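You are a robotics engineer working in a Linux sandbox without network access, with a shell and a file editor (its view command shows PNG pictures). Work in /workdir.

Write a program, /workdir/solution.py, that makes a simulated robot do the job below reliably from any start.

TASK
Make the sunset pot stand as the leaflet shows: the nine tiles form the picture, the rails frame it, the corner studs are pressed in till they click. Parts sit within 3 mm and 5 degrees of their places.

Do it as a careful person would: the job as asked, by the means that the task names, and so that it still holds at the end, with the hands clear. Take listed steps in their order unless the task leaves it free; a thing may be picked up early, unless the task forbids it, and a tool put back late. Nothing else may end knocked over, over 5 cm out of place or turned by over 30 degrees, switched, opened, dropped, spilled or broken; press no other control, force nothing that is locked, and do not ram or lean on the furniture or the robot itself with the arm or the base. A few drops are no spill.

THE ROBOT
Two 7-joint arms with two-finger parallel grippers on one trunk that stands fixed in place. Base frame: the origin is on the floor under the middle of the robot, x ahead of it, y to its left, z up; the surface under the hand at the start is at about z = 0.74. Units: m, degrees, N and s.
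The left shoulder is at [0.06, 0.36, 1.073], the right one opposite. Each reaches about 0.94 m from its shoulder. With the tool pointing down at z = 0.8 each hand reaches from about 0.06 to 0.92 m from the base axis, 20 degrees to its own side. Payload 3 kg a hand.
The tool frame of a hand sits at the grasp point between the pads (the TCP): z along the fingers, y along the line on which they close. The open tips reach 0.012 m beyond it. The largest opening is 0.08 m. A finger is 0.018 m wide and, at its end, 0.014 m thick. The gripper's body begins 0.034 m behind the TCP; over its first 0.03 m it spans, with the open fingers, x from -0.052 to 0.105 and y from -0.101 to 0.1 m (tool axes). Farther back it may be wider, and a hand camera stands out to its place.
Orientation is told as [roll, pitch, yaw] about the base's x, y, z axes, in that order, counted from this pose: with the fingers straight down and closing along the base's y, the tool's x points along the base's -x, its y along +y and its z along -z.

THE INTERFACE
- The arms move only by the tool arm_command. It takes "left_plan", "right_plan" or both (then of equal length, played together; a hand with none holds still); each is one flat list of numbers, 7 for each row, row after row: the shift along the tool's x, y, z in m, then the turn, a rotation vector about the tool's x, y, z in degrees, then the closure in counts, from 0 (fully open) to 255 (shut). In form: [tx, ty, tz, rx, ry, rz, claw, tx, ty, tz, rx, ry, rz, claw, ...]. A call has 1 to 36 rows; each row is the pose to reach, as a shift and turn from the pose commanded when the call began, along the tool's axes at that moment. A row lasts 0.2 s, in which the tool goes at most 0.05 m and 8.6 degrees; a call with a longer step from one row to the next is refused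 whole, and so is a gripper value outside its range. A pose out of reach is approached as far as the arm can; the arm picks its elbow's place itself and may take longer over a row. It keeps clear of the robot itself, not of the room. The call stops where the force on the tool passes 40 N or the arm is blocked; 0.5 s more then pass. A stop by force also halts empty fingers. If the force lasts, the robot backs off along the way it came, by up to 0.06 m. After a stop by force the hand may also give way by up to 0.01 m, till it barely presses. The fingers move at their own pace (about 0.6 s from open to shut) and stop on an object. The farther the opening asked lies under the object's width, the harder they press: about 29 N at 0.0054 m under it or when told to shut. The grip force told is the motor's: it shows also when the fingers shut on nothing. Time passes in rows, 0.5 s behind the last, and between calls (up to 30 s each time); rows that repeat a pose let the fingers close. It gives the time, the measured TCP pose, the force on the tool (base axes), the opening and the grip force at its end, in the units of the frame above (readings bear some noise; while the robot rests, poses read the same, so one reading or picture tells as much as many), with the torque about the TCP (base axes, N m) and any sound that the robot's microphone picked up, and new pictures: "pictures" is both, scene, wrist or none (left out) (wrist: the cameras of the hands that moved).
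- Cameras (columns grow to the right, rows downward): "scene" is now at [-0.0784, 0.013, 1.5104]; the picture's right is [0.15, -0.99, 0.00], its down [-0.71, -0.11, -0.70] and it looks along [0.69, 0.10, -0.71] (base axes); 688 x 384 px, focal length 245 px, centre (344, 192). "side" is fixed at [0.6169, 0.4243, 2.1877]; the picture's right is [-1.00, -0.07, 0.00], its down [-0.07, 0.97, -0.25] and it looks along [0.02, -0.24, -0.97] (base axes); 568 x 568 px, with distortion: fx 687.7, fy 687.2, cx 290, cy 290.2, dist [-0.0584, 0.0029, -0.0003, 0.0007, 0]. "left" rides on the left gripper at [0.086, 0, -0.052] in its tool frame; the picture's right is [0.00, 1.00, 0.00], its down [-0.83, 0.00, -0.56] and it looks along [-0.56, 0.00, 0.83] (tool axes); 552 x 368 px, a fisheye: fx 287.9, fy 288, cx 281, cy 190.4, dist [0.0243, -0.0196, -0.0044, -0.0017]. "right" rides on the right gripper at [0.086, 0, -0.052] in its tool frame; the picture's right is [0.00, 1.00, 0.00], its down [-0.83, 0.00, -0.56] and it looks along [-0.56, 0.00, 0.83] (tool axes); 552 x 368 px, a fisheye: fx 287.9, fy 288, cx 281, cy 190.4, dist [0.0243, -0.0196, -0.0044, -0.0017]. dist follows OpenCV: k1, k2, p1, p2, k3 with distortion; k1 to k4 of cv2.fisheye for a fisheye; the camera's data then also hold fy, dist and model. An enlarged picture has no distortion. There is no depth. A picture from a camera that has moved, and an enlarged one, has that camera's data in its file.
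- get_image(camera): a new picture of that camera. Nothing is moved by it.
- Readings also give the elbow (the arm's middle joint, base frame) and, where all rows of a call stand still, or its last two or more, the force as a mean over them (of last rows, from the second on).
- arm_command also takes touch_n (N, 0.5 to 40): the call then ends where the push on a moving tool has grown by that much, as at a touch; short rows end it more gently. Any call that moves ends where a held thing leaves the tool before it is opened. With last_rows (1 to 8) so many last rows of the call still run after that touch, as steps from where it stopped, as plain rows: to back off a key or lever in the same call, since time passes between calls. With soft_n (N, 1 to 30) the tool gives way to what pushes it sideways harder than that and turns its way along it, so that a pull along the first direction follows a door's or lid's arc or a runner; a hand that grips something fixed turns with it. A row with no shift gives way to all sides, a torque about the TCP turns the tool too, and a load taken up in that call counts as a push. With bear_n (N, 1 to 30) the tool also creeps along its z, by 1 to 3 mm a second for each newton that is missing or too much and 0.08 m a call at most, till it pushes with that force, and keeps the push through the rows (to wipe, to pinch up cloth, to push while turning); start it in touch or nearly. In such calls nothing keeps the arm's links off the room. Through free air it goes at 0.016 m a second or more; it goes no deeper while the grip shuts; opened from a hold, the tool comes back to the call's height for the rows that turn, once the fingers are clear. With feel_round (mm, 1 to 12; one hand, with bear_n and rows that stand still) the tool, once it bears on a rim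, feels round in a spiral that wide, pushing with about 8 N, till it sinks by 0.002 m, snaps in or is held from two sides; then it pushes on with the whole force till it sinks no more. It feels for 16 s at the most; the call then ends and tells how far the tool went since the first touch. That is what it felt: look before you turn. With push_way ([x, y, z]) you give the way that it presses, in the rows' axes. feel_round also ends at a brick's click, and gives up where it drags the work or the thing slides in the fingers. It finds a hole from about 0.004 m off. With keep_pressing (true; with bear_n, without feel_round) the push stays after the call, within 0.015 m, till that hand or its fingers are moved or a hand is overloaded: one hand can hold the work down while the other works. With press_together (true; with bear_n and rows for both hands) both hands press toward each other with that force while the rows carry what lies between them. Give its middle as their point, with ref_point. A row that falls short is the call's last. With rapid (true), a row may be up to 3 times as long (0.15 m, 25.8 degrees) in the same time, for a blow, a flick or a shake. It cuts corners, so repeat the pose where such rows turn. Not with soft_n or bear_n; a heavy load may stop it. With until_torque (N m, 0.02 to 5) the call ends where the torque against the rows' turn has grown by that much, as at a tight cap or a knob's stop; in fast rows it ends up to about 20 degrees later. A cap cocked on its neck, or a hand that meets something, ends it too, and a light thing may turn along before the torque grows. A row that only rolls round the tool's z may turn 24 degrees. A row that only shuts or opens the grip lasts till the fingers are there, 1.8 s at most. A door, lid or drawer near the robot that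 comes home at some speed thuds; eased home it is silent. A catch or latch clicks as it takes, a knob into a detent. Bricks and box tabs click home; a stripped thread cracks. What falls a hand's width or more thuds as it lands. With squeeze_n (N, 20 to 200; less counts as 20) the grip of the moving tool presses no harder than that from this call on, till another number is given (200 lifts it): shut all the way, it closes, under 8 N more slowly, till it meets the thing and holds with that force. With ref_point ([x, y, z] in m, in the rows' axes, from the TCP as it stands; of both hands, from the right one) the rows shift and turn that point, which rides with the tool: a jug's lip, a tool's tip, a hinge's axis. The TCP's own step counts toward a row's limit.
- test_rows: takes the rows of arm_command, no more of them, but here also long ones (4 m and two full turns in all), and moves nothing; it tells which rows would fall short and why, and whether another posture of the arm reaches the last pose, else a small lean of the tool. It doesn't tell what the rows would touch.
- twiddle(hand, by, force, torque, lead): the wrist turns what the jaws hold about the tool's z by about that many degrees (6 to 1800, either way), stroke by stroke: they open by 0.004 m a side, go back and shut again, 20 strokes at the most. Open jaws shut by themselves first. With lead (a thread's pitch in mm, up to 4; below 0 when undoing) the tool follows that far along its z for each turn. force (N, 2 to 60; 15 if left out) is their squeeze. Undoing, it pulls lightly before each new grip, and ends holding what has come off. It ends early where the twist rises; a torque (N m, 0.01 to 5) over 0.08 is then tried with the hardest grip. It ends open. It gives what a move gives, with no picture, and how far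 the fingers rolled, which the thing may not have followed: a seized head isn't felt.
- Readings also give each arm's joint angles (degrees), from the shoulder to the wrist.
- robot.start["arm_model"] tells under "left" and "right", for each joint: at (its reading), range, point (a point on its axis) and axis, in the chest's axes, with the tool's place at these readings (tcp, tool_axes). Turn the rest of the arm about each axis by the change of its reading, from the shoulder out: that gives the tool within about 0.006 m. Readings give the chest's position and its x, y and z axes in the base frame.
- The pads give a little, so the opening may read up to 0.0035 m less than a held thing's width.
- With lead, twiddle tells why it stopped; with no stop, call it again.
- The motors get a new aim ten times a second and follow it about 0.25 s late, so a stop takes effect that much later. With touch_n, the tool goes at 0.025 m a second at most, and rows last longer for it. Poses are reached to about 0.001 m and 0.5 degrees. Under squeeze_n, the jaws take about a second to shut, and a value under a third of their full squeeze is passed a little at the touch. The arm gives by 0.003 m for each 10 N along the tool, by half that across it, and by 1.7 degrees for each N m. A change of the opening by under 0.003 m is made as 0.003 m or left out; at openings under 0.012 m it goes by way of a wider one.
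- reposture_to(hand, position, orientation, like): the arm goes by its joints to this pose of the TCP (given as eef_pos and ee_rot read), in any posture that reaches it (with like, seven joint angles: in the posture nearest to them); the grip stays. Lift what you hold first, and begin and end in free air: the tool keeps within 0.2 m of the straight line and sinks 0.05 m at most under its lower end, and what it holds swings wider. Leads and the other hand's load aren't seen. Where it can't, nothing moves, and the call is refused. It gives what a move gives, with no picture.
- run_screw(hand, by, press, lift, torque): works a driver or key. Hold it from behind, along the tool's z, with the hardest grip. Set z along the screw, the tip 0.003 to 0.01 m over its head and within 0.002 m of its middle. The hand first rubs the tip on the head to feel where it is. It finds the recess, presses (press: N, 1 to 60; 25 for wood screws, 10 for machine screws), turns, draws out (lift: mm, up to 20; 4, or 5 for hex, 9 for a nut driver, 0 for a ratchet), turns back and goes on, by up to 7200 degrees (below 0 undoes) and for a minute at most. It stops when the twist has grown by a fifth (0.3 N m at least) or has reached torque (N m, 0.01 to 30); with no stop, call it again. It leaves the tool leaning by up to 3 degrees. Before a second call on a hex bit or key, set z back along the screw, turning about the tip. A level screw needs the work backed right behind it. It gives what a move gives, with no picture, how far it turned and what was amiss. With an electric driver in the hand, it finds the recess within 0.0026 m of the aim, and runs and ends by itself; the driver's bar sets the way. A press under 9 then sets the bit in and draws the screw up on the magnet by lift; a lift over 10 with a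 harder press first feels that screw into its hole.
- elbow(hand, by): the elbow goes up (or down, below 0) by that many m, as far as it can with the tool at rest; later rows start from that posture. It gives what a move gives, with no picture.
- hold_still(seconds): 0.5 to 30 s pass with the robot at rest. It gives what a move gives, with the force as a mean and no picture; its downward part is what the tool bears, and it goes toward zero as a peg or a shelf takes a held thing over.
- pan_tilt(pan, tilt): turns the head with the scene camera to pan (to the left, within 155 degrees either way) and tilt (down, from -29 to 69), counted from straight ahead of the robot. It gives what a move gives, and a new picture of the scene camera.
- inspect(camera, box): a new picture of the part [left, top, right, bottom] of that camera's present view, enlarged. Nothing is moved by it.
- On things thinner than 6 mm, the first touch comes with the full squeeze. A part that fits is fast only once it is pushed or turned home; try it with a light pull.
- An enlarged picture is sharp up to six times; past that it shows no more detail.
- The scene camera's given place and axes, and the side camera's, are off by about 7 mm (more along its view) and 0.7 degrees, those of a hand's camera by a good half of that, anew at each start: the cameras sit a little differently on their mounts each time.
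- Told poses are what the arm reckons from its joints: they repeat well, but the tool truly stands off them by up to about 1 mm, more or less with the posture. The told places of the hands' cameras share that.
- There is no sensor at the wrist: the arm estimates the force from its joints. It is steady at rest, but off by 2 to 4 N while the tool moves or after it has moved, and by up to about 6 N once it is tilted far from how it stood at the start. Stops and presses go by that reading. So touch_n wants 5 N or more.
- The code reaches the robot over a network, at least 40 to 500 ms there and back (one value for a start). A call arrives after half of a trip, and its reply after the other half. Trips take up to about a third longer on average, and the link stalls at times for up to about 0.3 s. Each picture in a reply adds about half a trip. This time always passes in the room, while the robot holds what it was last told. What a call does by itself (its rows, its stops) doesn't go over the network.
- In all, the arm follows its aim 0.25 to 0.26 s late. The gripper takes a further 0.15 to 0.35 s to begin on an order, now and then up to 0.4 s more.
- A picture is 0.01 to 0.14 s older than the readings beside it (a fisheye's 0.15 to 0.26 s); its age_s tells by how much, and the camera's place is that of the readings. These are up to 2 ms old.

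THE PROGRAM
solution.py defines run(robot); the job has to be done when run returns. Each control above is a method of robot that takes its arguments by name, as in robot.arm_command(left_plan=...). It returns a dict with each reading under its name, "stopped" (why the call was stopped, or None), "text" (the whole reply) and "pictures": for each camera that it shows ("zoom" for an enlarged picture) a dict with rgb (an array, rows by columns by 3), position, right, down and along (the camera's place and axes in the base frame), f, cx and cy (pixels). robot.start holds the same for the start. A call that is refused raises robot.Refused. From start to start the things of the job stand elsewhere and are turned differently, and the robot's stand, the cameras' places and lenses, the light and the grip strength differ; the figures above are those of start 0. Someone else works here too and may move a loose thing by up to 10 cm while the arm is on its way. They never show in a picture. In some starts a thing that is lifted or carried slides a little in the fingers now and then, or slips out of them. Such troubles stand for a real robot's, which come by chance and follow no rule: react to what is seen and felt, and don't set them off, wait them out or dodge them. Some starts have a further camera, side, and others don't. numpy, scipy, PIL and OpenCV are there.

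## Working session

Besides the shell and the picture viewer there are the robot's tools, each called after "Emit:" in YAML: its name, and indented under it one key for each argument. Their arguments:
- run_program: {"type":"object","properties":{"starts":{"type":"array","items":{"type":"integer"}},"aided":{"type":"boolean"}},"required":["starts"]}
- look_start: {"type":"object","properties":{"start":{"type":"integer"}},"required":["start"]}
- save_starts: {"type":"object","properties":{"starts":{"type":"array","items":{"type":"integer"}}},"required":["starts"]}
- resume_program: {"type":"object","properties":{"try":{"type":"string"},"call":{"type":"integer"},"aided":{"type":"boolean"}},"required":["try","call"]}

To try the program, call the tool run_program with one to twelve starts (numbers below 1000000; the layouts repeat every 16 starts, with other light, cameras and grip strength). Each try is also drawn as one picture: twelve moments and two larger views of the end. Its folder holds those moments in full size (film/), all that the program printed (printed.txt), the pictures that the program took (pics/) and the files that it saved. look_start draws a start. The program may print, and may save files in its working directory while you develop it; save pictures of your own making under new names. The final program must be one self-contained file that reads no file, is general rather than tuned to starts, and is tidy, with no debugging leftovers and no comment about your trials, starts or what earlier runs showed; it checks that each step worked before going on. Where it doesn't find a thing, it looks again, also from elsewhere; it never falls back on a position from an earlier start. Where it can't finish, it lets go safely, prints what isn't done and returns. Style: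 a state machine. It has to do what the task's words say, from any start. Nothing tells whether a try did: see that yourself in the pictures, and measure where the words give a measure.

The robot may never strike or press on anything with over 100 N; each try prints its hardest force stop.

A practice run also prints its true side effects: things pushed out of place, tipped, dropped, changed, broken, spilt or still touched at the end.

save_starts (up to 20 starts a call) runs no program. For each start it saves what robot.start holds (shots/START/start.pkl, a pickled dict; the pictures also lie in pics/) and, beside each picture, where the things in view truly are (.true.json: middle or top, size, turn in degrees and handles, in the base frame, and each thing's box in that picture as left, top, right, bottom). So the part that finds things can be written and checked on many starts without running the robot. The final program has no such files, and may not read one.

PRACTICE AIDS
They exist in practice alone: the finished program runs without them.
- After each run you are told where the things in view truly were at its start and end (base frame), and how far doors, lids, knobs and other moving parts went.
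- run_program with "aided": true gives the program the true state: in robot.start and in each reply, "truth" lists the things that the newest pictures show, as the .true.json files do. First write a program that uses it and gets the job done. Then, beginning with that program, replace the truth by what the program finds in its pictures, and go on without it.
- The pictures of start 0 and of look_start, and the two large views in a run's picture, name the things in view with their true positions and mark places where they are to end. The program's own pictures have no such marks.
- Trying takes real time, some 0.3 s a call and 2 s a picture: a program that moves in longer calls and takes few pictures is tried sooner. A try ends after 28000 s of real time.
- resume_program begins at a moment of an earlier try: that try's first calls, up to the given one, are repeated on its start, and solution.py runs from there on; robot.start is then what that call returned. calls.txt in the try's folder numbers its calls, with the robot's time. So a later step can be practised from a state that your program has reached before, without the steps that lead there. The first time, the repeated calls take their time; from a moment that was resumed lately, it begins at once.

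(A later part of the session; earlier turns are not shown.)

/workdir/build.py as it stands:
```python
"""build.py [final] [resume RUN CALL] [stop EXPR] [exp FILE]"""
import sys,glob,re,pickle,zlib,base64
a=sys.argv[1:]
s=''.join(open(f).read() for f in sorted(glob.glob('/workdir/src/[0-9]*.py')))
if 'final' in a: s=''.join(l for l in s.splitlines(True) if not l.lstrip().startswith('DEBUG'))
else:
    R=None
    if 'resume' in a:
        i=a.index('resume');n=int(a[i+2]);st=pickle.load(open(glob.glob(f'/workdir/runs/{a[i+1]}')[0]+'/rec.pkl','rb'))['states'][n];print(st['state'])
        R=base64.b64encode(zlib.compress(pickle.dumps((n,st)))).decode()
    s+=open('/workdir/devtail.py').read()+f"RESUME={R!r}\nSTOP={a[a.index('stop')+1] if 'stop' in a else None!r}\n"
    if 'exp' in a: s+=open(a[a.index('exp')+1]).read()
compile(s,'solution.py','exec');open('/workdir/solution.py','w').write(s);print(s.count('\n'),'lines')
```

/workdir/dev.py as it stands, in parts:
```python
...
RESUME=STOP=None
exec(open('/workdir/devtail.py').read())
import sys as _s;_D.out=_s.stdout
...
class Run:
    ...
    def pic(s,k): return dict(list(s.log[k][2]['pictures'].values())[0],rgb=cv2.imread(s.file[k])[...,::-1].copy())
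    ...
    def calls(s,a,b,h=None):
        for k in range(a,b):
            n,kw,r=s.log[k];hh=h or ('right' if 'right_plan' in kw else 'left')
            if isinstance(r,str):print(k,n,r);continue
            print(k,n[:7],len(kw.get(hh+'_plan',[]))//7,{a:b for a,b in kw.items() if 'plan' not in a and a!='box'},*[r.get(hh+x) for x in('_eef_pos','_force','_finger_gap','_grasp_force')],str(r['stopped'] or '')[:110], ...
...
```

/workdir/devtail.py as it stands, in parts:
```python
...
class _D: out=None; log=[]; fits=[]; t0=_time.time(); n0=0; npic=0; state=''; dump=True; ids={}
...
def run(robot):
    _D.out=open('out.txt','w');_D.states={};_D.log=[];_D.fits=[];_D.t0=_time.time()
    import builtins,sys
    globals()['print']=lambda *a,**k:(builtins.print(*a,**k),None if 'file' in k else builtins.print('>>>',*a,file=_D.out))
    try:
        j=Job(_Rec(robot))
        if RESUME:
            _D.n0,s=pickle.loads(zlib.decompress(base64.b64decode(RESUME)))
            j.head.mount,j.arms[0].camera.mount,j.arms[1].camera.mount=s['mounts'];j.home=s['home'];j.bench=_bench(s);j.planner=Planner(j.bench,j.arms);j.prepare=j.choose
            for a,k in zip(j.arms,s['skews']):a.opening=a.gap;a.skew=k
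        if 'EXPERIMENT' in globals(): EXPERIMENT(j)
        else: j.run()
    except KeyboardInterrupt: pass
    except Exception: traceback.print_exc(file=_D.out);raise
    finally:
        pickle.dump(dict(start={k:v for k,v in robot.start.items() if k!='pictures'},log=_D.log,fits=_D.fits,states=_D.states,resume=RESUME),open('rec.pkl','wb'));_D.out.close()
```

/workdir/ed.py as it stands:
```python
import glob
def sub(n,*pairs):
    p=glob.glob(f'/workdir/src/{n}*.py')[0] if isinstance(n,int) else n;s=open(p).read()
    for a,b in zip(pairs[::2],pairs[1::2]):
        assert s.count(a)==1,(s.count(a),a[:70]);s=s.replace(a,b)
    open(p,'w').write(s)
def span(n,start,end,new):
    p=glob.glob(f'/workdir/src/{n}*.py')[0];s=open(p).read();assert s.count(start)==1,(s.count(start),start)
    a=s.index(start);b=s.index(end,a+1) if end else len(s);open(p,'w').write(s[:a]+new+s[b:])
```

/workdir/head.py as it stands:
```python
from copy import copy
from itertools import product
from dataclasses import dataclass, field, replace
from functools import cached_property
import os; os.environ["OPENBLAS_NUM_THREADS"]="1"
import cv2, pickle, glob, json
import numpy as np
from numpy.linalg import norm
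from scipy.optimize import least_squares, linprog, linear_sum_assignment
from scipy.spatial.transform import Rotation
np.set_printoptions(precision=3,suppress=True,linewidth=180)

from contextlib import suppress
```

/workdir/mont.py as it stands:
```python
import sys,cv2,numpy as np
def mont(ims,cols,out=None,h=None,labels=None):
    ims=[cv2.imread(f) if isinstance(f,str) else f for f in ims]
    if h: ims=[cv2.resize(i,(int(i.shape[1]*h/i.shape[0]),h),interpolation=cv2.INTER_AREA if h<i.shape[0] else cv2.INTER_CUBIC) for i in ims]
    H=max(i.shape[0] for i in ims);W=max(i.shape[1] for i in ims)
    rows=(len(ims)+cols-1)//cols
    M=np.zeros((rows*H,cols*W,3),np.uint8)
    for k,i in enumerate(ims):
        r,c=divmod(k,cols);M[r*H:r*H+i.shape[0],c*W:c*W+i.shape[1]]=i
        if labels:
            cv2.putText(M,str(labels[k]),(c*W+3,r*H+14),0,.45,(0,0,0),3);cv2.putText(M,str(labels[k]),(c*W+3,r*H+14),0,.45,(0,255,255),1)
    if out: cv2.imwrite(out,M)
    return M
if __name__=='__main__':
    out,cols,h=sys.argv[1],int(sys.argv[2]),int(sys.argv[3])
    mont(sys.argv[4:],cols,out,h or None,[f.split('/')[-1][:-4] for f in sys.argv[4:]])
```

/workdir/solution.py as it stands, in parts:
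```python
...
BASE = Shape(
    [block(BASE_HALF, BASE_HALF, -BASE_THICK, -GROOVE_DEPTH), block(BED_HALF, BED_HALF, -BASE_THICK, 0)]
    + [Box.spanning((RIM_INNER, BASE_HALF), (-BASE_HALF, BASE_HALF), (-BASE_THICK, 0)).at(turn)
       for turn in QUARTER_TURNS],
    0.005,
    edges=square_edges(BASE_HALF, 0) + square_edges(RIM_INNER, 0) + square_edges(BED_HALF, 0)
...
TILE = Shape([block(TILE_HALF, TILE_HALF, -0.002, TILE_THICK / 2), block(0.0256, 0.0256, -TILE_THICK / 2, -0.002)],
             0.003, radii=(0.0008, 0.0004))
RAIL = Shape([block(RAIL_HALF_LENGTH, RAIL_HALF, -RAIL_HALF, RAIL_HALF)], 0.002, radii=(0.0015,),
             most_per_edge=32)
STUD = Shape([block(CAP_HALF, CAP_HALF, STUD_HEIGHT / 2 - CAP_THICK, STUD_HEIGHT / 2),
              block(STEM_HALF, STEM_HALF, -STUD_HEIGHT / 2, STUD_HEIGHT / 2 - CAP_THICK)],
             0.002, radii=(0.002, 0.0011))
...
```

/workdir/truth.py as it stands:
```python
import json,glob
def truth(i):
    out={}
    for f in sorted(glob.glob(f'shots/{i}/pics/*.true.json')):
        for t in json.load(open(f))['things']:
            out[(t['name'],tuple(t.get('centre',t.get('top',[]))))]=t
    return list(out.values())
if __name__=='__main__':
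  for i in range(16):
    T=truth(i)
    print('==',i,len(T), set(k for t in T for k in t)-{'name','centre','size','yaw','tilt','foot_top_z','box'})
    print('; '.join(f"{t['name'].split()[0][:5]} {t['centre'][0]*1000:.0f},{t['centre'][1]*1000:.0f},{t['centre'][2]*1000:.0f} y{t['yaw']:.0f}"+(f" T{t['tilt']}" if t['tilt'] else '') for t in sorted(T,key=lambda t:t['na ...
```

Emit:
run_program:
  starts: [0,27,23,33,21,25]

```text
start 0: the program crashed; ended at 249 s after 135 calls; force stops 0; side effects: none; picture: runs/013_start0/film.png
truly, at the start (base frame, m): gull tile middle [0.751, 0.475, 0.751], turned 60.0 degrees; cloud tile middle [0.61, 0.337, 0.755], turned 31.0 degrees; flock tile middle [0.854, 0.205, 0.755], turned -35.0 degrees; shore tile middle [0.599, 0.459, 0.753], turned 146.0 degrees; sail tile middle [0.9, 0.333, 0.755], turned -139.0 degrees; sun tile middle [0.682, 0.237, 0.755], turned 103.0 degrees; bow tile middle [0.84, 0.462, 0.752], turned -4.0 degrees; stern tile middle [0.587, 0.176, 0.755], turned 12.0 degrees; wave tile middle [0.806, 0.294, 0.755], turned -19.0 degrees; frame rail middle [0.583, -0.104, 0.758], turned 87.0 degrees; frame rail middle [0.773, -0.135, 0.758], turned 28.0 degrees; frame rail middle [0.795, -0.214, 0.758], turned 0.0 degrees; frame rail middle [0.795, -0.266, 0.758], turned 0.0 degrees; corner stud middle [0.599, -0.319, 0.763], turned 96.0 degrees; corner stud middle [0.789, -0.392, 0.751], turned 173.0 degrees; corner stud middle [0.735, -0.347, 0.763], turned 97.0 degrees
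truly, at the end (base frame, m): gull tile middle [0.751, 0.475, 0.751], turned 60.0 degrees; cloud tile middle [0.61, 0.337, 0.755], turned 31.0 degrees; flock tile middle [0.854, 0.205, 0.755], turned -35.0 degrees; shore tile middle [0.599, 0.459, 0.753], turned 146.0 degrees; sail tile middle [0.687, 0.05, 0.769], turned -90.0 degrees; sun tile middle [0.682, 0.237, 0.755], turned 103.0 degrees; bow tile middle [0.84, 0.462, 0.752], turned -4.0 degrees; stern tile middle [0.707, 0.319, 0.755], turned 30.0 degrees; wave tile middle [0.806, 0.294, 0.755], turned -19.0 degrees; frame rail middle [0.593, -0.209, 0.758], turned 90.0 degrees; frame rail middle [0.773, -0.135, 0.758], turned 28.0 degrees; frame rail middle [0.795, -0.214, 0.758], turned 0.0 degrees; frame rail middle [0.795, -0.266, 0.758], turned 0.0 degrees; corner stud middle [0.599, -0.319, 0.763], turned 96.0 degrees; corner stud middle [0.789, -0.392, 0.751], turned 173.0 degrees; corner stud middle [0.735, -0.347, 0.763], turned 97.0 degrees
Traceback (most recent call last):
  File "solution.py", line 2215, in run
    else: j.run()
          ~~~~~^^
  File "solution.py", line 1693, in run
    state = state()
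  File "solution.py", line 2108, in check_stand
    view = self.look_at_base(arm, bench.base @ place.pose)
  File "solution.py", line 1750, in look_at_base
    if not self.bench.follow_base(view):
           ~~~~~~~~~~~~~~~~~~~~~~^^^^^^
  File "solution.py", line 1040, in follow_base
    fit = best_fit(view, stand, self.base if guess is None else guess, freedoms, covers)
  File "solution.py", line 388, in best_fit
    DEBUG_FIT(view, shape, pose, best)
    ~~~~~~~~~^^^^^^^^^^^^^^^^^^^^^^^^^
  File "solution.py", line 2176, in DEBUG_FIT
    _D.fits.append(dict(tag=tag,call=_D.ids.get(id(view.rgb),len(_D.log)-1),pose=view.pose,f=view.f,centre=view.centre,shape=[k for k,v in dict(BASE=BASE,TILE=TILE,RAIL=RAIL,STUD=STUD).items() if v is shape][0],prior=prior,fit=fit.pose,share=fit.share,blockers=[(b.pose,b.half) for b in view.blockers]))
                                                                                                                             ~~~~~~~~~~~~~~~~~~~~~~~~~~~~~~~~~~~~~~~~~~~~~~~~~~~~~~~~~~~~~~~~~~~~~~~~~~~~~~~~~~^^^
IndexError: list index out of range

start 27: the program crashed; ended at 210 s after 112 calls; force stops 0; side effects: none; picture: runs/013_start27/film.png
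truly, at the start (base frame, m): gull tile middle [0.744, 0.427, 0.745], turned 0.0 degrees; cloud tile middle [0.612, 0.207, 0.755], turned 129.0 degrees; flock tile middle [0.603, -0.048, 0.755], turned -160.0 degrees; shore tile middle [0.59, 0.331, 0.755], turned 10.0 degrees; sail tile middle [0.859, 0.142, 0.755], turned 15.0 degrees; sun tile middle [0.748, 0.115, 0.755], turned -2.0 degrees; bow tile middle [0.75, 0.275, 0.755], turned 103.0 degrees; stern tile middle [0.622, 0.063, 0.755], turned 51.0 degrees; wave tile middle [0.859, 0.233, 0.755], turned 2.0 degrees; frame rail middle [0.928, -0.287, 0.748], turned -86.0 degrees; frame rail middle [0.795, -0.262, 0.758], turned 0.0 degrees; frame rail middle [0.795, -0.314, 0.758], turned 0.0 degrees; frame rail middle [0.756, -0.366, 0.758], turned 0.0 degrees; corner stud middle [0.581, -0.169, 0.763], turned -122.0 degrees; corner stud middle [0.598, -0.34, 0.763], turned -172.0 degrees; corner stud middle [0.582, -0.397, 0.763], turned 128.0 degrees
truly, at the end (base frame, m): gull tile middle [0.744, 0.427, 0.745], turned 0.0 degrees; cloud tile middle [0.612, 0.207, 0.755], turned 129.0 degrees; flock tile middle [0.707, 0.178, 0.755], turned -150.0 degrees; shore tile middle [0.59, 0.331, 0.755], turned 10.0 degrees; sail tile middle [0.684, -0.049, 0.769], turned -90.0 degrees; sun tile middle [0.748, 0.115, 0.755], turned -2.0 degrees; bow tile middle [0.75, 0.275, 0.755], turned 103.0 degrees; stern tile middle [0.631, 0.139, 0.755], turned 30.0 degrees; wave tile middle [0.859, 0.233, 0.755], turned 2.0 degrees; frame rail middle [0.928, -0.287, 0.748], turned -86.0 degrees; frame rail middle [0.795, -0.262, 0.758], turned 0.0 degrees; frame rail middle [0.795, -0.314, 0.758], turned 0.0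 degrees; frame rail middle [0.756, -0.366, 0.758], turned 0.0 degrees; corner stud middle [0.598, -0.225, 0.763], turned -120.0 degrees; corner stud middle [0.598, -0.34, 0.763], turned -172.0 degrees; corner stud middle [0.582, -0.397, 0.763], turned 128.0 degrees
Traceback (most recent call last):
  File "solution.py", line 2215, in run
    else: j.run()
          ~~~~~^^
  File "solution.py", line 1693, in run
    state = state()
  File "solution.py", line 2108, in check_stand
    view = self.look_at_base(arm, bench.base @ place.pose)
  File "solution.py", line 1750, in look_at_base
    if not self.bench.follow_base(view):
           ~~~~~~~~~~~~~~~~~~~~~~^^^^^^
  File "solution.py", line 1040, in follow_base
    fit = best_fit(view, stand, self.base if guess is None else guess, freedoms, covers)
  File "solution.py", line 388, in best_fit
    DEBUG_FIT(view, shape, pose, best)
    ~~~~~~~~~^^^^^^^^^^^^^^^^^^^^^^^^^
  File "solution.py", line 2176, in DEBUG_FIT
    _D.fits.append(dict(tag=tag,call=_D.ids.get(id(view.rgb),len(_D.log)-1),pose=view.pose,f=view.f,centre=view.centre,shape=[k for k,v in dict(BASE=BASE,TILE=TILE,RAIL=RAIL,STUD=STUD).items() if v is shape][0],prior=prior,fit=fit.pose,share=fit.share,blockers=[(b.pose,b.half) for b in view.blockers]))
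                                                                                                                             ~~~~~~~~~~~~~~~~~~~~~~~~~~~~~~~~~~~~~~~~~~~~~~~~~~~~~~~~~~~~~~~~~~~~~~~~~~~~~~~~~~^^^
IndexError: list index out of range

start 23: the program crashed; ended at 168 s after 90 calls; force stops 0; side effects: none; picture: runs/013_start23/film.png
truly, at the start (base frame, m): gull tile middle [0.937, 0.438, 0.751], turned -20.0 degrees; cloud tile middle [0.602, 0.357, 0.755], turned -46.0 degrees; flock tile middle [0.818, 0.438, 0.755], turned -2.0 degrees; shore tile middle [0.814, 0.518, 0.751], turned 103.0 degrees; sail tile middle [0.883, 0.355, 0.755], turned 23.0 degrees; sun tile middle [0.629, 0.146, 0.755], turned -154.0 degrees; bow tile middle [0.608, 0.517, 0.751], turned 3.0 degrees; stern tile middle [0.693, 0.253, 0.755], turned -139.0 degrees; wave tile middle [0.748, 0.352, 0.755], turned 2.0 degrees; frame rail middle [0.795, -0.06, 0.758], turned 0.0 degrees; frame rail middle [0.668, -0.268, 0.758], turned -2.0 degrees; frame rail middle [0.795, -0.164, 0.758], turned 0.0 degrees; frame rail middle [0.795, -0.216, 0.758], turned 0.0 degrees; corner stud middle [0.683, -0.055, 0.763], turned -18.0 degrees; corner stud middle [0.725, -0.319, 0.753], turned -50.0 degrees; corner stud middle [0.873, -0.265, 0.763], turned 34.0 degrees
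truly, at the end (base frame, m): gull tile middle [0.937, 0.438, 0.751], turned -20.0 degrees; cloud tile middle [0.602, 0.357, 0.755], turned -46.0 degrees; flock tile middle [0.818, 0.438, 0.755], turned -2.0 degrees; shore tile middle [0.814, 0.518, 0.751], turned 103.0 degrees; sail tile middle [0.686, 0.101, 0.769], turned -90.0 degrees; sun tile middle [0.669, 0.389, 0.755], turned -150.0 degrees; bow tile middle [0.608, 0.517, 0.751], turned 2.0 degrees; stern tile middle [0.687, 0.269, 0.755], turned -180.0 degrees; wave tile middle [0.748, 0.352, 0.755], turned 2.0 degrees; frame rail middle [0.795, -0.06, 0.758], turned 0.0 degrees; frame rail middle [0.668, -0.268, 0.758], turned -2.0 degrees; frame rail middle [0.795, -0.164, 0.758], turned 0.0 degrees; frame rail middle [0.795, -0.216, 0.758], turned 0.0 degrees; corner stud middle [0.683, -0.055, 0.763], turned -18.0 degrees; corner stud middle [0.725, -0.319, 0.753], turned -50.0 degrees; corner stud middle [0.873, -0.265, 0.763], turned 34.0 degrees
Traceback (most recent call last):
  File "solution.py", line 2215, in run
    else: j.run()
          ~~~~~^^
  File "solution.py", line 1693, in run
    state = state()
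  File "solution.py", line 2108, in check_stand
    view = self.look_at_base(arm, bench.base @ place.pose)
  File "solution.py", line 1750, in look_at_base
    if not self.bench.follow_base(view):
           ~~~~~~~~~~~~~~~~~~~~~~^^^^^^
  File "solution.py", line 1040, in follow_base
    fit = best_fit(view, stand, self.base if guess is None else guess, freedoms, covers)
  File "solution.py", line 388, in best_fit
    DEBUG_FIT(view, shape, pose, best)
    ~~~~~~~~~^^^^^^^^^^^^^^^^^^^^^^^^^
  File "solution.py", line 2176, in DEBUG_FIT
    _D.fits.append(dict(tag=tag,call=_D.ids.get(id(view.rgb),len(_D.log)-1),pose=view.pose,f=view.f,centre=view.centre,shape=[k for k,v in dict(BASE=BASE,TILE=TILE,RAIL=RAIL,STUD=STUD).items() if v is shape][0],prior=prior,fit=fit.pose,share=fit.share,blockers=[(b.pose,b.half) for b in view.blockers]))
                                                                                                                             ~~~~~~~~~~~~~~~~~~~~~~~~~~~~~~~~~~~~~~~~~~~~~~~~~~~~~~~~~~~~~~~~~~~~~~~~~~~~~~~~~~^^^
IndexError: list index out of range

start 33: the program crashed; ended at 166 s after 94 calls; force stops 0; side effects: none; picture: runs/013_start33/film.png
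truly, at the start (base frame, m): gull tile middle [0.876, 0.521, 0.755], turned -9.0 degrees; cloud tile middle [0.776, 0.581, 0.75], turned -119.0 degrees; flock tile middle [0.84, 0.315, 0.755], turned -88.0 degrees; shore tile middle [0.782, 0.431, 0.755], turned 172.0 degrees; sail tile middle [0.639, 0.562, 0.752], turned 74.0 degrees; sun tile middle [0.664, 0.472, 0.755], turned 80.0 degrees; bow tile middle [0.694, 0.392, 0.755], turned 102.0 degrees; stern tile middle [0.626, 0.307, 0.755], turned -104.0 degrees; wave tile middle [0.906, 0.399, 0.755], turned -1.0 degrees; frame rail middle [0.61, 0.169, 0.758], turned -91.0 degrees; frame rail middle [0.795, -0.062, 0.758], turned 0.0 degrees; frame rail middle [0.795, -0.114, 0.758], turned 0.0 degrees; frame rail middle [0.795, -0.166, 0.758], turned 0.0 degrees; corner stud middle [0.552, -0.1, 0.751], turned 174.0 degrees; corner stud middle [0.601, 0.058, 0.763], turned 117.0 degrees; corner stud middle [0.6, -0.001, 0.763], turned 45.0 degrees
truly, at the end (base frame, m): gull tile middle [0.876, 0.521, 0.755], turned -8.0 degrees; cloud tile middle [0.776, 0.581, 0.75], turned -119.0 degrees; flock tile middle [0.84, 0.315, 0.755], turned -88.0 degrees; shore tile middle [0.782, 0.431, 0.755], turned 173.0 degrees; sail tile middle [0.687, 0.149, 0.769], turned -90.0 degrees; sun tile middle [0.664, 0.472, 0.755], turned 80.0 degrees; bow tile middle [0.694, 0.392, 0.755], turned 102.0 degrees; stern tile middle [0.626, 0.307, 0.755], turned -104.0 degrees; wave tile middle [0.906, 0.399, 0.755], turned -1.0 degrees; frame rail middle [0.593, 0.43, 0.758], turned -90.0 degrees; frame rail middle [0.795, -0.062, 0.758], turned 0.0 degrees; frame rail middle [0.795, -0.114, 0.758], turned 0.0 degrees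; frame rail middle [0.795, -0.166, 0.758], turned 0.0 degrees; corner stud middle [0.552, -0.1, 0.751], turned 174.0 degrees; corner stud middle [0.598, -0.172, 0.763], turned 119.0 degrees; corner stud middle [0.653, -0.07, 0.763], turned 43.0 degrees
Traceback (most recent call last):
  File "solution.py", line 2215, in run
    else: j.run()
          ~~~~~^^
  File "solution.py", line 1693, in run
    state = state()
  File "solution.py", line 2108, in check_stand
    view = self.look_at_base(arm, bench.base @ place.pose)
  File "solution.py", line 1750, in look_at_base
    if not self.bench.follow_base(view):
           ~~~~~~~~~~~~~~~~~~~~~~^^^^^^
  File "solution.py", line 1040, in follow_base
    fit = best_fit(view, stand, self.base if guess is None else guess, freedoms, covers)
  File "solution.py", line 388, in best_fit
    DEBUG_FIT(view, shape, pose, best)
    ~~~~~~~~~^^^^^^^^^^^^^^^^^^^^^^^^^
  File "solution.py", line 2176, in DEBUG_FIT
    _D.fits.append(dict(tag=tag,call=_D.ids.get(id(view.rgb),len(_D.log)-1),pose=view.pose,f=view.f,centre=view.centre,shape=[k for k,v in dict(BASE=BASE,TILE=TILE,RAIL=RAIL,STUD=STUD).items() if v is shape][0],prior=prior,fit=fit.pose,share=fit.share,blockers=[(b.pose,b.half) for b in view.blockers]))
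                                                                                                                             ~~~~~~~~~~~~~~~~~~~~~~~~~~~~~~~~~~~~~~~~~~~~~~~~~~~~~~~~~~~~~~~~~~~~~~~~~~~~~~~~~~^^^
IndexError: list index out of range

start 21: the program crashed; ended at 250 s after 121 calls; force stops 0; side effects: none; picture: runs/013_start21/film.png
truly, at the start (base frame, m): gull tile middle [0.598, 0.114, 0.755], turned -5.0 degrees; cloud tile middle [0.625, 0.0, 0.755], turned -124.0 degrees; flock tile middle [0.793, 0.094, 0.755], turned 176.0 degrees; shore tile middle [0.692, 0.329, 0.755], turned 97.0 degrees; sail tile middle [0.778, 0.412, 0.745], turned -160.0 degrees; sun tile middle [0.932, 0.225, 0.751], turned -23.0 degrees; bow tile middle [0.595, 0.212, 0.755], turned -32.0 degrees; stern tile middle [0.611, 0.362, 0.752], turned -173.0 degrees; wave tile middle [0.892, 0.368, 0.751], turned -107.0 degrees; frame rail middle [0.783, -0.2, 0.758], turned -164.0 degrees; frame rail middle [0.848, -0.428, 0.758], turned -179.0 degrees; frame rail middle [0.795, -0.314, 0.758], turned 0.0 degrees; frame rail middle [0.795, -0.366, 0.758], turned 0.0 degrees; corner stud middle [0.593, -0.283, 0.763], turned -51.0 degrees; corner stud middle [0.608, -0.373, 0.763], turned 168.0 degrees; corner stud middle [0.679, -0.387, 0.763], turned 130.0 degrees
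truly, at the end (base frame, m): gull tile middle [0.598, 0.114, 0.755], turned -5.0 degrees; cloud tile middle [0.669, 0.179, 0.755], turned -120.0 degrees; flock tile middle [0.876, 0.143, 0.755], turned -178.0 degrees; shore tile middle [0.692, 0.329, 0.755], turned 97.0 degrees; sail tile middle [0.687, -0.05, 0.769], turned -91.0 degrees; sun tile middle [0.932, 0.225, 0.751], turned -23.0 degrees; bow tile middle [0.595, 0.212, 0.755], turned -32.0 degrees; stern tile middle [0.611, 0.362, 0.752], turned -173.0 degrees; wave tile middle [0.892, 0.368, 0.751], turned -107.0 degrees; frame rail middle [0.767, -0.247, 0.758], turned -150.0 degrees; frame rail middle [0.848, -0.428, 0.758], turned -179.0 degrees; frame rail middle [0.795, -0.314, 0.758], turned 0.0 degrees; frame rail middle [0.795, -0.366, 0.758], turned 0.0 degrees; corner stud middle [0.593, -0.283, 0.763], turned -51.0 degrees; corner stud middle [0.608, -0.373, 0.763], turned 168.0 degrees; corner stud middle [0.679, -0.387, 0.763], turned 130.0 degrees
In the step pick: the fingers missed the tile.
Traceback (most recent call last):
  File "solution.py", line 2215, in run
    else: j.run()
          ~~~~~^^
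  File "solution.py", line 1693, in run
    state = state()
  File "solution.py", line 2108, in check_stand
    view = self.look_at_base(arm, bench.base @ place.pose)
  File "solution.py", line 1750, in look_at_base
    if not self.bench.follow_base(view):
           ~~~~~~~~~~~~~~~~~~~~~~^^^^^^
  File "solution.py", line 1040, in follow_base
    fit = best_fit(view, stand, self.base if guess is None else guess, freedoms, covers)
  File "solution.py", line 388, in best_fit
    DEBUG_FIT(view, shape, pose, best)
    ~~~~~~~~~^^^^^^^^^^^^^^^^^^^^^^^^^
  File "solution.py", line 2176, in DEBUG_FIT
    _D.fits.append(dict(tag=tag,call=_D.ids.get(id(view.rgb),len(_D.log)-1),pose=view.pose,f=view.f,centre=view.centre,shape=[k for k,v in dict(BASE=BASE,TILE=TILE,RAIL=RAIL,STUD=STUD).items() if v is shape][0],prior=prior,fit=fit.pose,share=fit.share,blockers=[(b.pose,b.half) for b in view.blockers]))
                                                                                                                             ~~~~~~~~~~~~~~~~~~~~~~~~~~~~~~~~~~~~~~~~~~~~~~~~~~~~~~~~~~~~~~~~~~~~~~~~~~~~~~~~~~^^^
IndexError: list index out of range

start 25: the program crashed; ended at 209 s after 111 calls; force stops 0; side effects: none; picture: runs/013_start25/film.png
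truly, at the start (base frame, m): gull tile middle [0.823, 0.391, 0.755], turned 153.0 degrees; cloud tile middle [0.592, 0.292, 0.755], turned 165.0 degrees; flock tile middle [0.638, -0.055, 0.755], turned 61.0 degrees; shore tile middle [0.587, 0.377, 0.755], turned 93.0 degrees; sail tile middle [0.696, 0.514, 0.745], turned 98.0 degrees; sun tile middle [0.573, 0.15, 0.753], turned 102.0 degrees; bow tile middle [0.931, 0.371, 0.751], turned 58.0 degrees; stern tile middle [0.853, 0.244, 0.755], turned -152.0 degrees; wave tile middle [0.583, 0.454, 0.754], turned 75.0 degrees; frame rail middle [0.673, -0.341, 0.758], turned -9.0 degrees; frame rail middle [0.795, -0.095, 0.758], turned 13.0 degrees; frame rail middle [0.795, -0.214, 0.758], turned 0.0 degrees; frame rail middle [0.795, -0.266, 0.758], turned 0.0 degrees; corner stud middle [0.669, -0.139, 0.763], turned -122.0 degrees; corner stud middle [0.571, -0.066, 0.753], turned 174.0 degrees; corner stud middle [0.564, -0.211, 0.751], turned -169.0 degrees
truly, at the end (base frame, m): gull tile middle [0.823, 0.391, 0.755], turned 153.0 degrees; cloud tile middle [0.592, 0.292, 0.755], turned 165.0 degrees; flock tile middle [0.631, -0.179, 0.755], turned 60.0 degrees; shore tile middle [0.587, 0.377, 0.755], turned 93.0 degrees; sail tile middle [0.686, 0.052, 0.769], turned -90.0 degrees; sun tile middle [0.65, 0.219, 0.755], turned 90.0 degrees; bow tile middle [0.931, 0.371, 0.751], turned 58.0 degrees; stern tile middle [0.853, 0.244, 0.755], turned -152.0 degrees; wave tile middle [0.583, 0.454, 0.754], turned 75.0 degrees; frame rail middle [0.673, -0.341, 0.758], turned -9.0 degrees; frame rail middle [0.795, -0.095, 0.758], turned 13.0 degrees; frame rail middle [0.795, -0.214, 0.758], turned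 0.0 degrees; frame rail middle [0.795, -0.266, 0.758], turned 0.0 degrees; corner stud middle [0.669, -0.139, 0.763], turned -122.0 degrees; corner stud middle [0.703, -0.166, 0.763], turned 180.0 degrees; corner stud middle [0.564, -0.211, 0.751], turned -169.0 degrees
Traceback (most recent call last):
  File "solution.py", line 2215, in run
    else: j.run()
          ~~~~~^^
  File "solution.py", line 1693, in run
    state = state()
  File "solution.py", line 2108, in check_stand
    view = self.look_at_base(arm, bench.base @ place.pose)
  File "solution.py", line 1750, in look_at_base
    if not self.bench.follow_base(view):
           ~~~~~~~~~~~~~~~~~~~~~~^^^^^^
  File "solution.py", line 1040, in follow_base
    fit = best_fit(view, stand, self.base if guess is None else guess, freedoms, covers)
  File "solution.py", line 388, in best_fit
    DEBUG_FIT(view, shape, pose, best)
    ~~~~~~~~~^^^^^^^^^^^^^^^^^^^^^^^^^
  File "solution.py", line 2176, in DEBUG_FIT
    _D.fits.append(dict(tag=tag,call=_D.ids.get(id(view.rgb),len(_D.log)-1),pose=view.pose,f=view.f,centre=view.centre,shape=[k for k,v in dict(BASE=BASE,TILE=TILE,RAIL=RAIL,STUD=STUD).items() if v is shape][0],prior=prior,fit=fit.pose,share=fit.share,blockers=[(b.pose,b.half) for b in view.blockers]))
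                                                                                                                             ~~~~~~~~~~~~~~~~~~~~~~~~~~~~~~~~~~~~~~~~~~~~~~~~~~~~~~~~~~~~~~~~~~~~~~~~~~~~~~~~~~^^^
IndexError: list index out of range
```

```bash
cd /workdir && python3 - <<'E'
from ed import *
sub('/workdir/devtail.py',"shape=[k for k,v in dict(BASE=BASE,TILE=TILE,RAIL=RAIL,STUD=STUD).items() if v is shape][0]","shape={id(TILE):'TILE',id(RAIL):'RAIL',id(STUD):'STUD'}.get(id(shape),'BASE')",
"except Exception: traceback.print_exc(file=_D.out);raise","except Exception: traceback.print_exc(file=_D.out);builtins.print('CRASH, see out.txt')")
E
cat > smoke.py <<'E'
"""smoke.py RUN : replay a run's replies through solution.py to catch crashes"""
from dev import Run
import sys,runpy,os
r=Run(sys.argv[1])
class R:
    start=r.start;k=0
    class Refused(Exception):pass
    def __getattr__(s,name):
        def f(**kw):
            while R.k<len(r.log) and r.log[R.k][0]!=name and name!='arm_command':R.k+=1
            if R.k>=len(r.log):raise KeyboardInterrupt
            if r.log[R.k][0]!=name: return R.last
            rep=dict(r.log[R.k][2])
            if rep['pictures']:rep['pictures']={list(rep['pictures'])[0]:r.pic(R.k)}
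            else:R.last=rep
            R.k+=1;return rep
        return f
os.makedirs('/tmp/sm',exist_ok=True);os.chdir('/tmp/sm');runpy.run_path('/workdir/solution.py')['run'](R());print('calls',R.k,'of',len(r.log))
E
python3 build.py stop "sum('recover' in l for l in open('out.txt'))>7"; (timeout 500 python3 smoke.py 012_start20 | tail -5; tail -4 /tmp/sm/out.txt) ; grep -h -E 'calibrated|home' runs/013*/out.txt | cut -c1-150; grep -B8 -A8 'fingers missed' runs/013_start21/out.txt | cut -c1-190
```

```text
2221 lines
In the step survey: the left arm fell short.
In the step survey: the left arm fell short.
In the step survey: the left arm fell short.
In the step survey: the left arm fell short.
calls 56 of 516
[74] t=128 real=22 recover 
[76] t=128 real=22 survey 
>>> In the step survey: the left arm fell short.
[77] t=128 real=22 recover 
    calibrated left 0.9239 [ 0.02  0.04 -0.75] 0.3306 [ 0.14  2.81 -1.43 -0.1   0.16 -0.59] [ 0.05  0.02 -0.04] 0.147
    calibrated right 0.9511 [-0.08  0.07 -0.19] 0.0646 [-0.15 -0.51  1.92  0.17  0.6   0.15] [-0.27  0.01 -0.1 ] 0.1233
    home [789.78  50.37 763.26] [790.15  48.77 763.81]
    calibrated left 0.8967 [-0.01 -0.19 -0.6 ] -0.0574 [-3.61 -1.65  7.3   0.48  0.38  0.25] [ 0.17 -0.03 -0.02] 0.2191
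    calibrated right 0.962 [ 0.15 -0.17 -0.06] -0.2348 [-1.86  0.19  1.65  0.17 -0.31  0.32] [-0.03  0.08  0.11] 0.2741
    home [790.67 -48.99 763.39] [790.57 -50.01 763.94]
    calibrated left 0.9022 [ 0.16 -0.    0.1 ] 0.0798 [-3.54 -0.71  0.96  0.18  0.56  0.21] [ 0.05 -0.04 -0.01] 0.1762
    calibrated right 0.875 [-0.19  0.19 -0.27] -0.0272 [ 1.05  4.76  0.08  0.15 -0.47 -0.18] [-0.1   0.01 -0.01] 0.2349
    home [790.09  99.88 764.1 ] [790.17  99.79 763.73]
    calibrated left 0.9348 [-0.07  0.01  0.16] 0.1415 [ 2.45  2.72 -3.36  0.08 -0.18 -0.3 ] [-0.05 -0.11 -0.05] 0.1094
    calibrated right 0.9457 [-0.21 -0.1   0.31] -0.1897 [-4.15 -0.46 -3.85 -0.01 -0.45  0.06] [0.02 0.04 0.05] 0.1313
    home [789.75  49.78 764.16] [789.91  50.01 764.32]
    calibrated left 0.9185 [-0.07  0.14 -0.17] 0.2455 [ 0.65  0.75 -2.36  0.12 -0.08 -0.49] [-0.01 -0.02  0.02] 0.0907
    calibrated right 0.9674 [-0.03 -0.34  0.57] -0.1536 [-3.37  3.14  1.18  0.1  -0.14 -0.09] [-0.28 -0.02  0.06] 0.2225
    home [790.07 -49.95 763.83] [790.86 -50.13 764.58]
    calibrated left 0.9076 [-0.02 -0.08 -0.55] 0.1098 [ 4.52 -0.4  -2.57 -0.22  0.13 -0.05] [ 0.21  0.07 -0.03] 0.1215
    calibrated right 0.9674 [-0.25 -0.29 -1.79] 0.1383 [ 2.87 -3.32 -2.86 -0.28  0.06  0.07] [-0.07  0.36  0.05] 0.4376
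    home [790.58 150.3  763.46] [790.21 148.45 762.22]
[56] t=116 real=134 set_down 
    look_at_load #6 d [-0.03  0.01  0.06] r [0.   0.05 0.08] s 0.96 w 0.94 m 0.82 n 85
[62] t=126 real=144 check_part 
    part #7 d [-0.07  0.04 -0.08] r [ 0.52 -0.11  0.03] s 0.95 w 0.69 m 0.76 n 103
[64] t=127 real=146 choose 
[64] t=127 real=148 sight carry left tile 2 at [793.12  94.09 754.67] tilt 0 lean 0 depth 0.0085 open 0.066 cost 0.0 -> [763.69 179.37 754.67]
    part #8 d [ 0.52  1.04 -0.05] r [-0.3  -0.07 -0.15] s 0.94 w 0.94 m 0.77 n 127
[67] t=138 real=154 pick 
>>> In the step pick: the fingers missed the tile.
[70] t=144 real=158 recover 
[72] t=146 real=159 survey 
    base #9 d [ 0.14  0.   -0.12] r [0.   0.   0.01] s 0.98 w 0.95 m 0.72 n 671
[77] t=151 real=181 choose 
[77] t=151 real=183 sight carry left tile 1 at [625.3    0.32 754.67] tilt 0 lean 0 depth 0.0085 open 0.066 cost 0.0 -> [668.69 179.23 754.67]
    part #10 d [-0.01  0.45 -0.28] r [-0.1  -0.43  0.25] s 0.99 w 1.00 m 0.82 n 127
[79] t=176 real=195 pick 
    look_at_load #11 d [ 0.22 -0.   -0.4 ] r [ 0.05  0.06 -0.02] s 0.99 w 0.94 m 0.78 n 108
```

```bash
cd /workdir && python3 - <<'E'
from dev import *
r=Run('013_start21');r.calls(64,72,'left')
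for k in (64,77):
    print([ (p[1][:3,3]*1000).round() for p in r.states[k]['loose'] if p[2]==2])
E
timeout 550 python3 smoke.py 013_start23 | tail -5; grep -n -A3 check_stand /tmp/sm/out.txt | head
```

```text
64 arm_com 0 {} [0.4203, 0.48, 1.0] [-1.2, 1.8, 0.0] 0.08 0.0  
65 arm_com 18 {} [0.7962, 0.0966, 0.8285] [-0.6, 0.7, 0.1] 0.08 0.2  
66 inspect 0 {'camera': 'left'} None None None None  
67 arm_com 4 {} [0.7932, 0.0952, 0.789] [-1.0, 0.7, 0.8] 0.066 0.1  
68 arm_com 9 {'touch_n': 7} [0.7936, 0.0951, 0.7629] [-0.4, 0.8, 0.6] 0.066 0.1  
69 arm_com 2 {} [0.7936, 0.0949, 0.7631] [-0.4, 0.8, 0.6] 0.044 0.0  
70 arm_com 2 {} [0.7936, 0.0949, 0.7631] [-0.4, 0.8, 0.6] 0.05 0.1  
71 arm_com 3 {} [0.7933, 0.0944, 0.8025] [-0.5, 0.4, -1.6] 0.05 0.1  
[array([793.,  94., 755.])]
[array([876., 144., 755.])]
calls 90 of 90
40:[88] t=166 real=20 check_stand 
41-    base #14 d [-0.23 -0.01  0.  ] r [ 0.    0.   -0.05] s 0.92 w 0.85 m 0.71 n 500
42-[90] t=168 real=20 choose 
43-[90] t=168 real=20 sight carry left tile 1 at [602.18 356.97 754.91] tilt 0 lean 0 depth 0.0085 open 0.066 cost 0.0 -> the far tile
```

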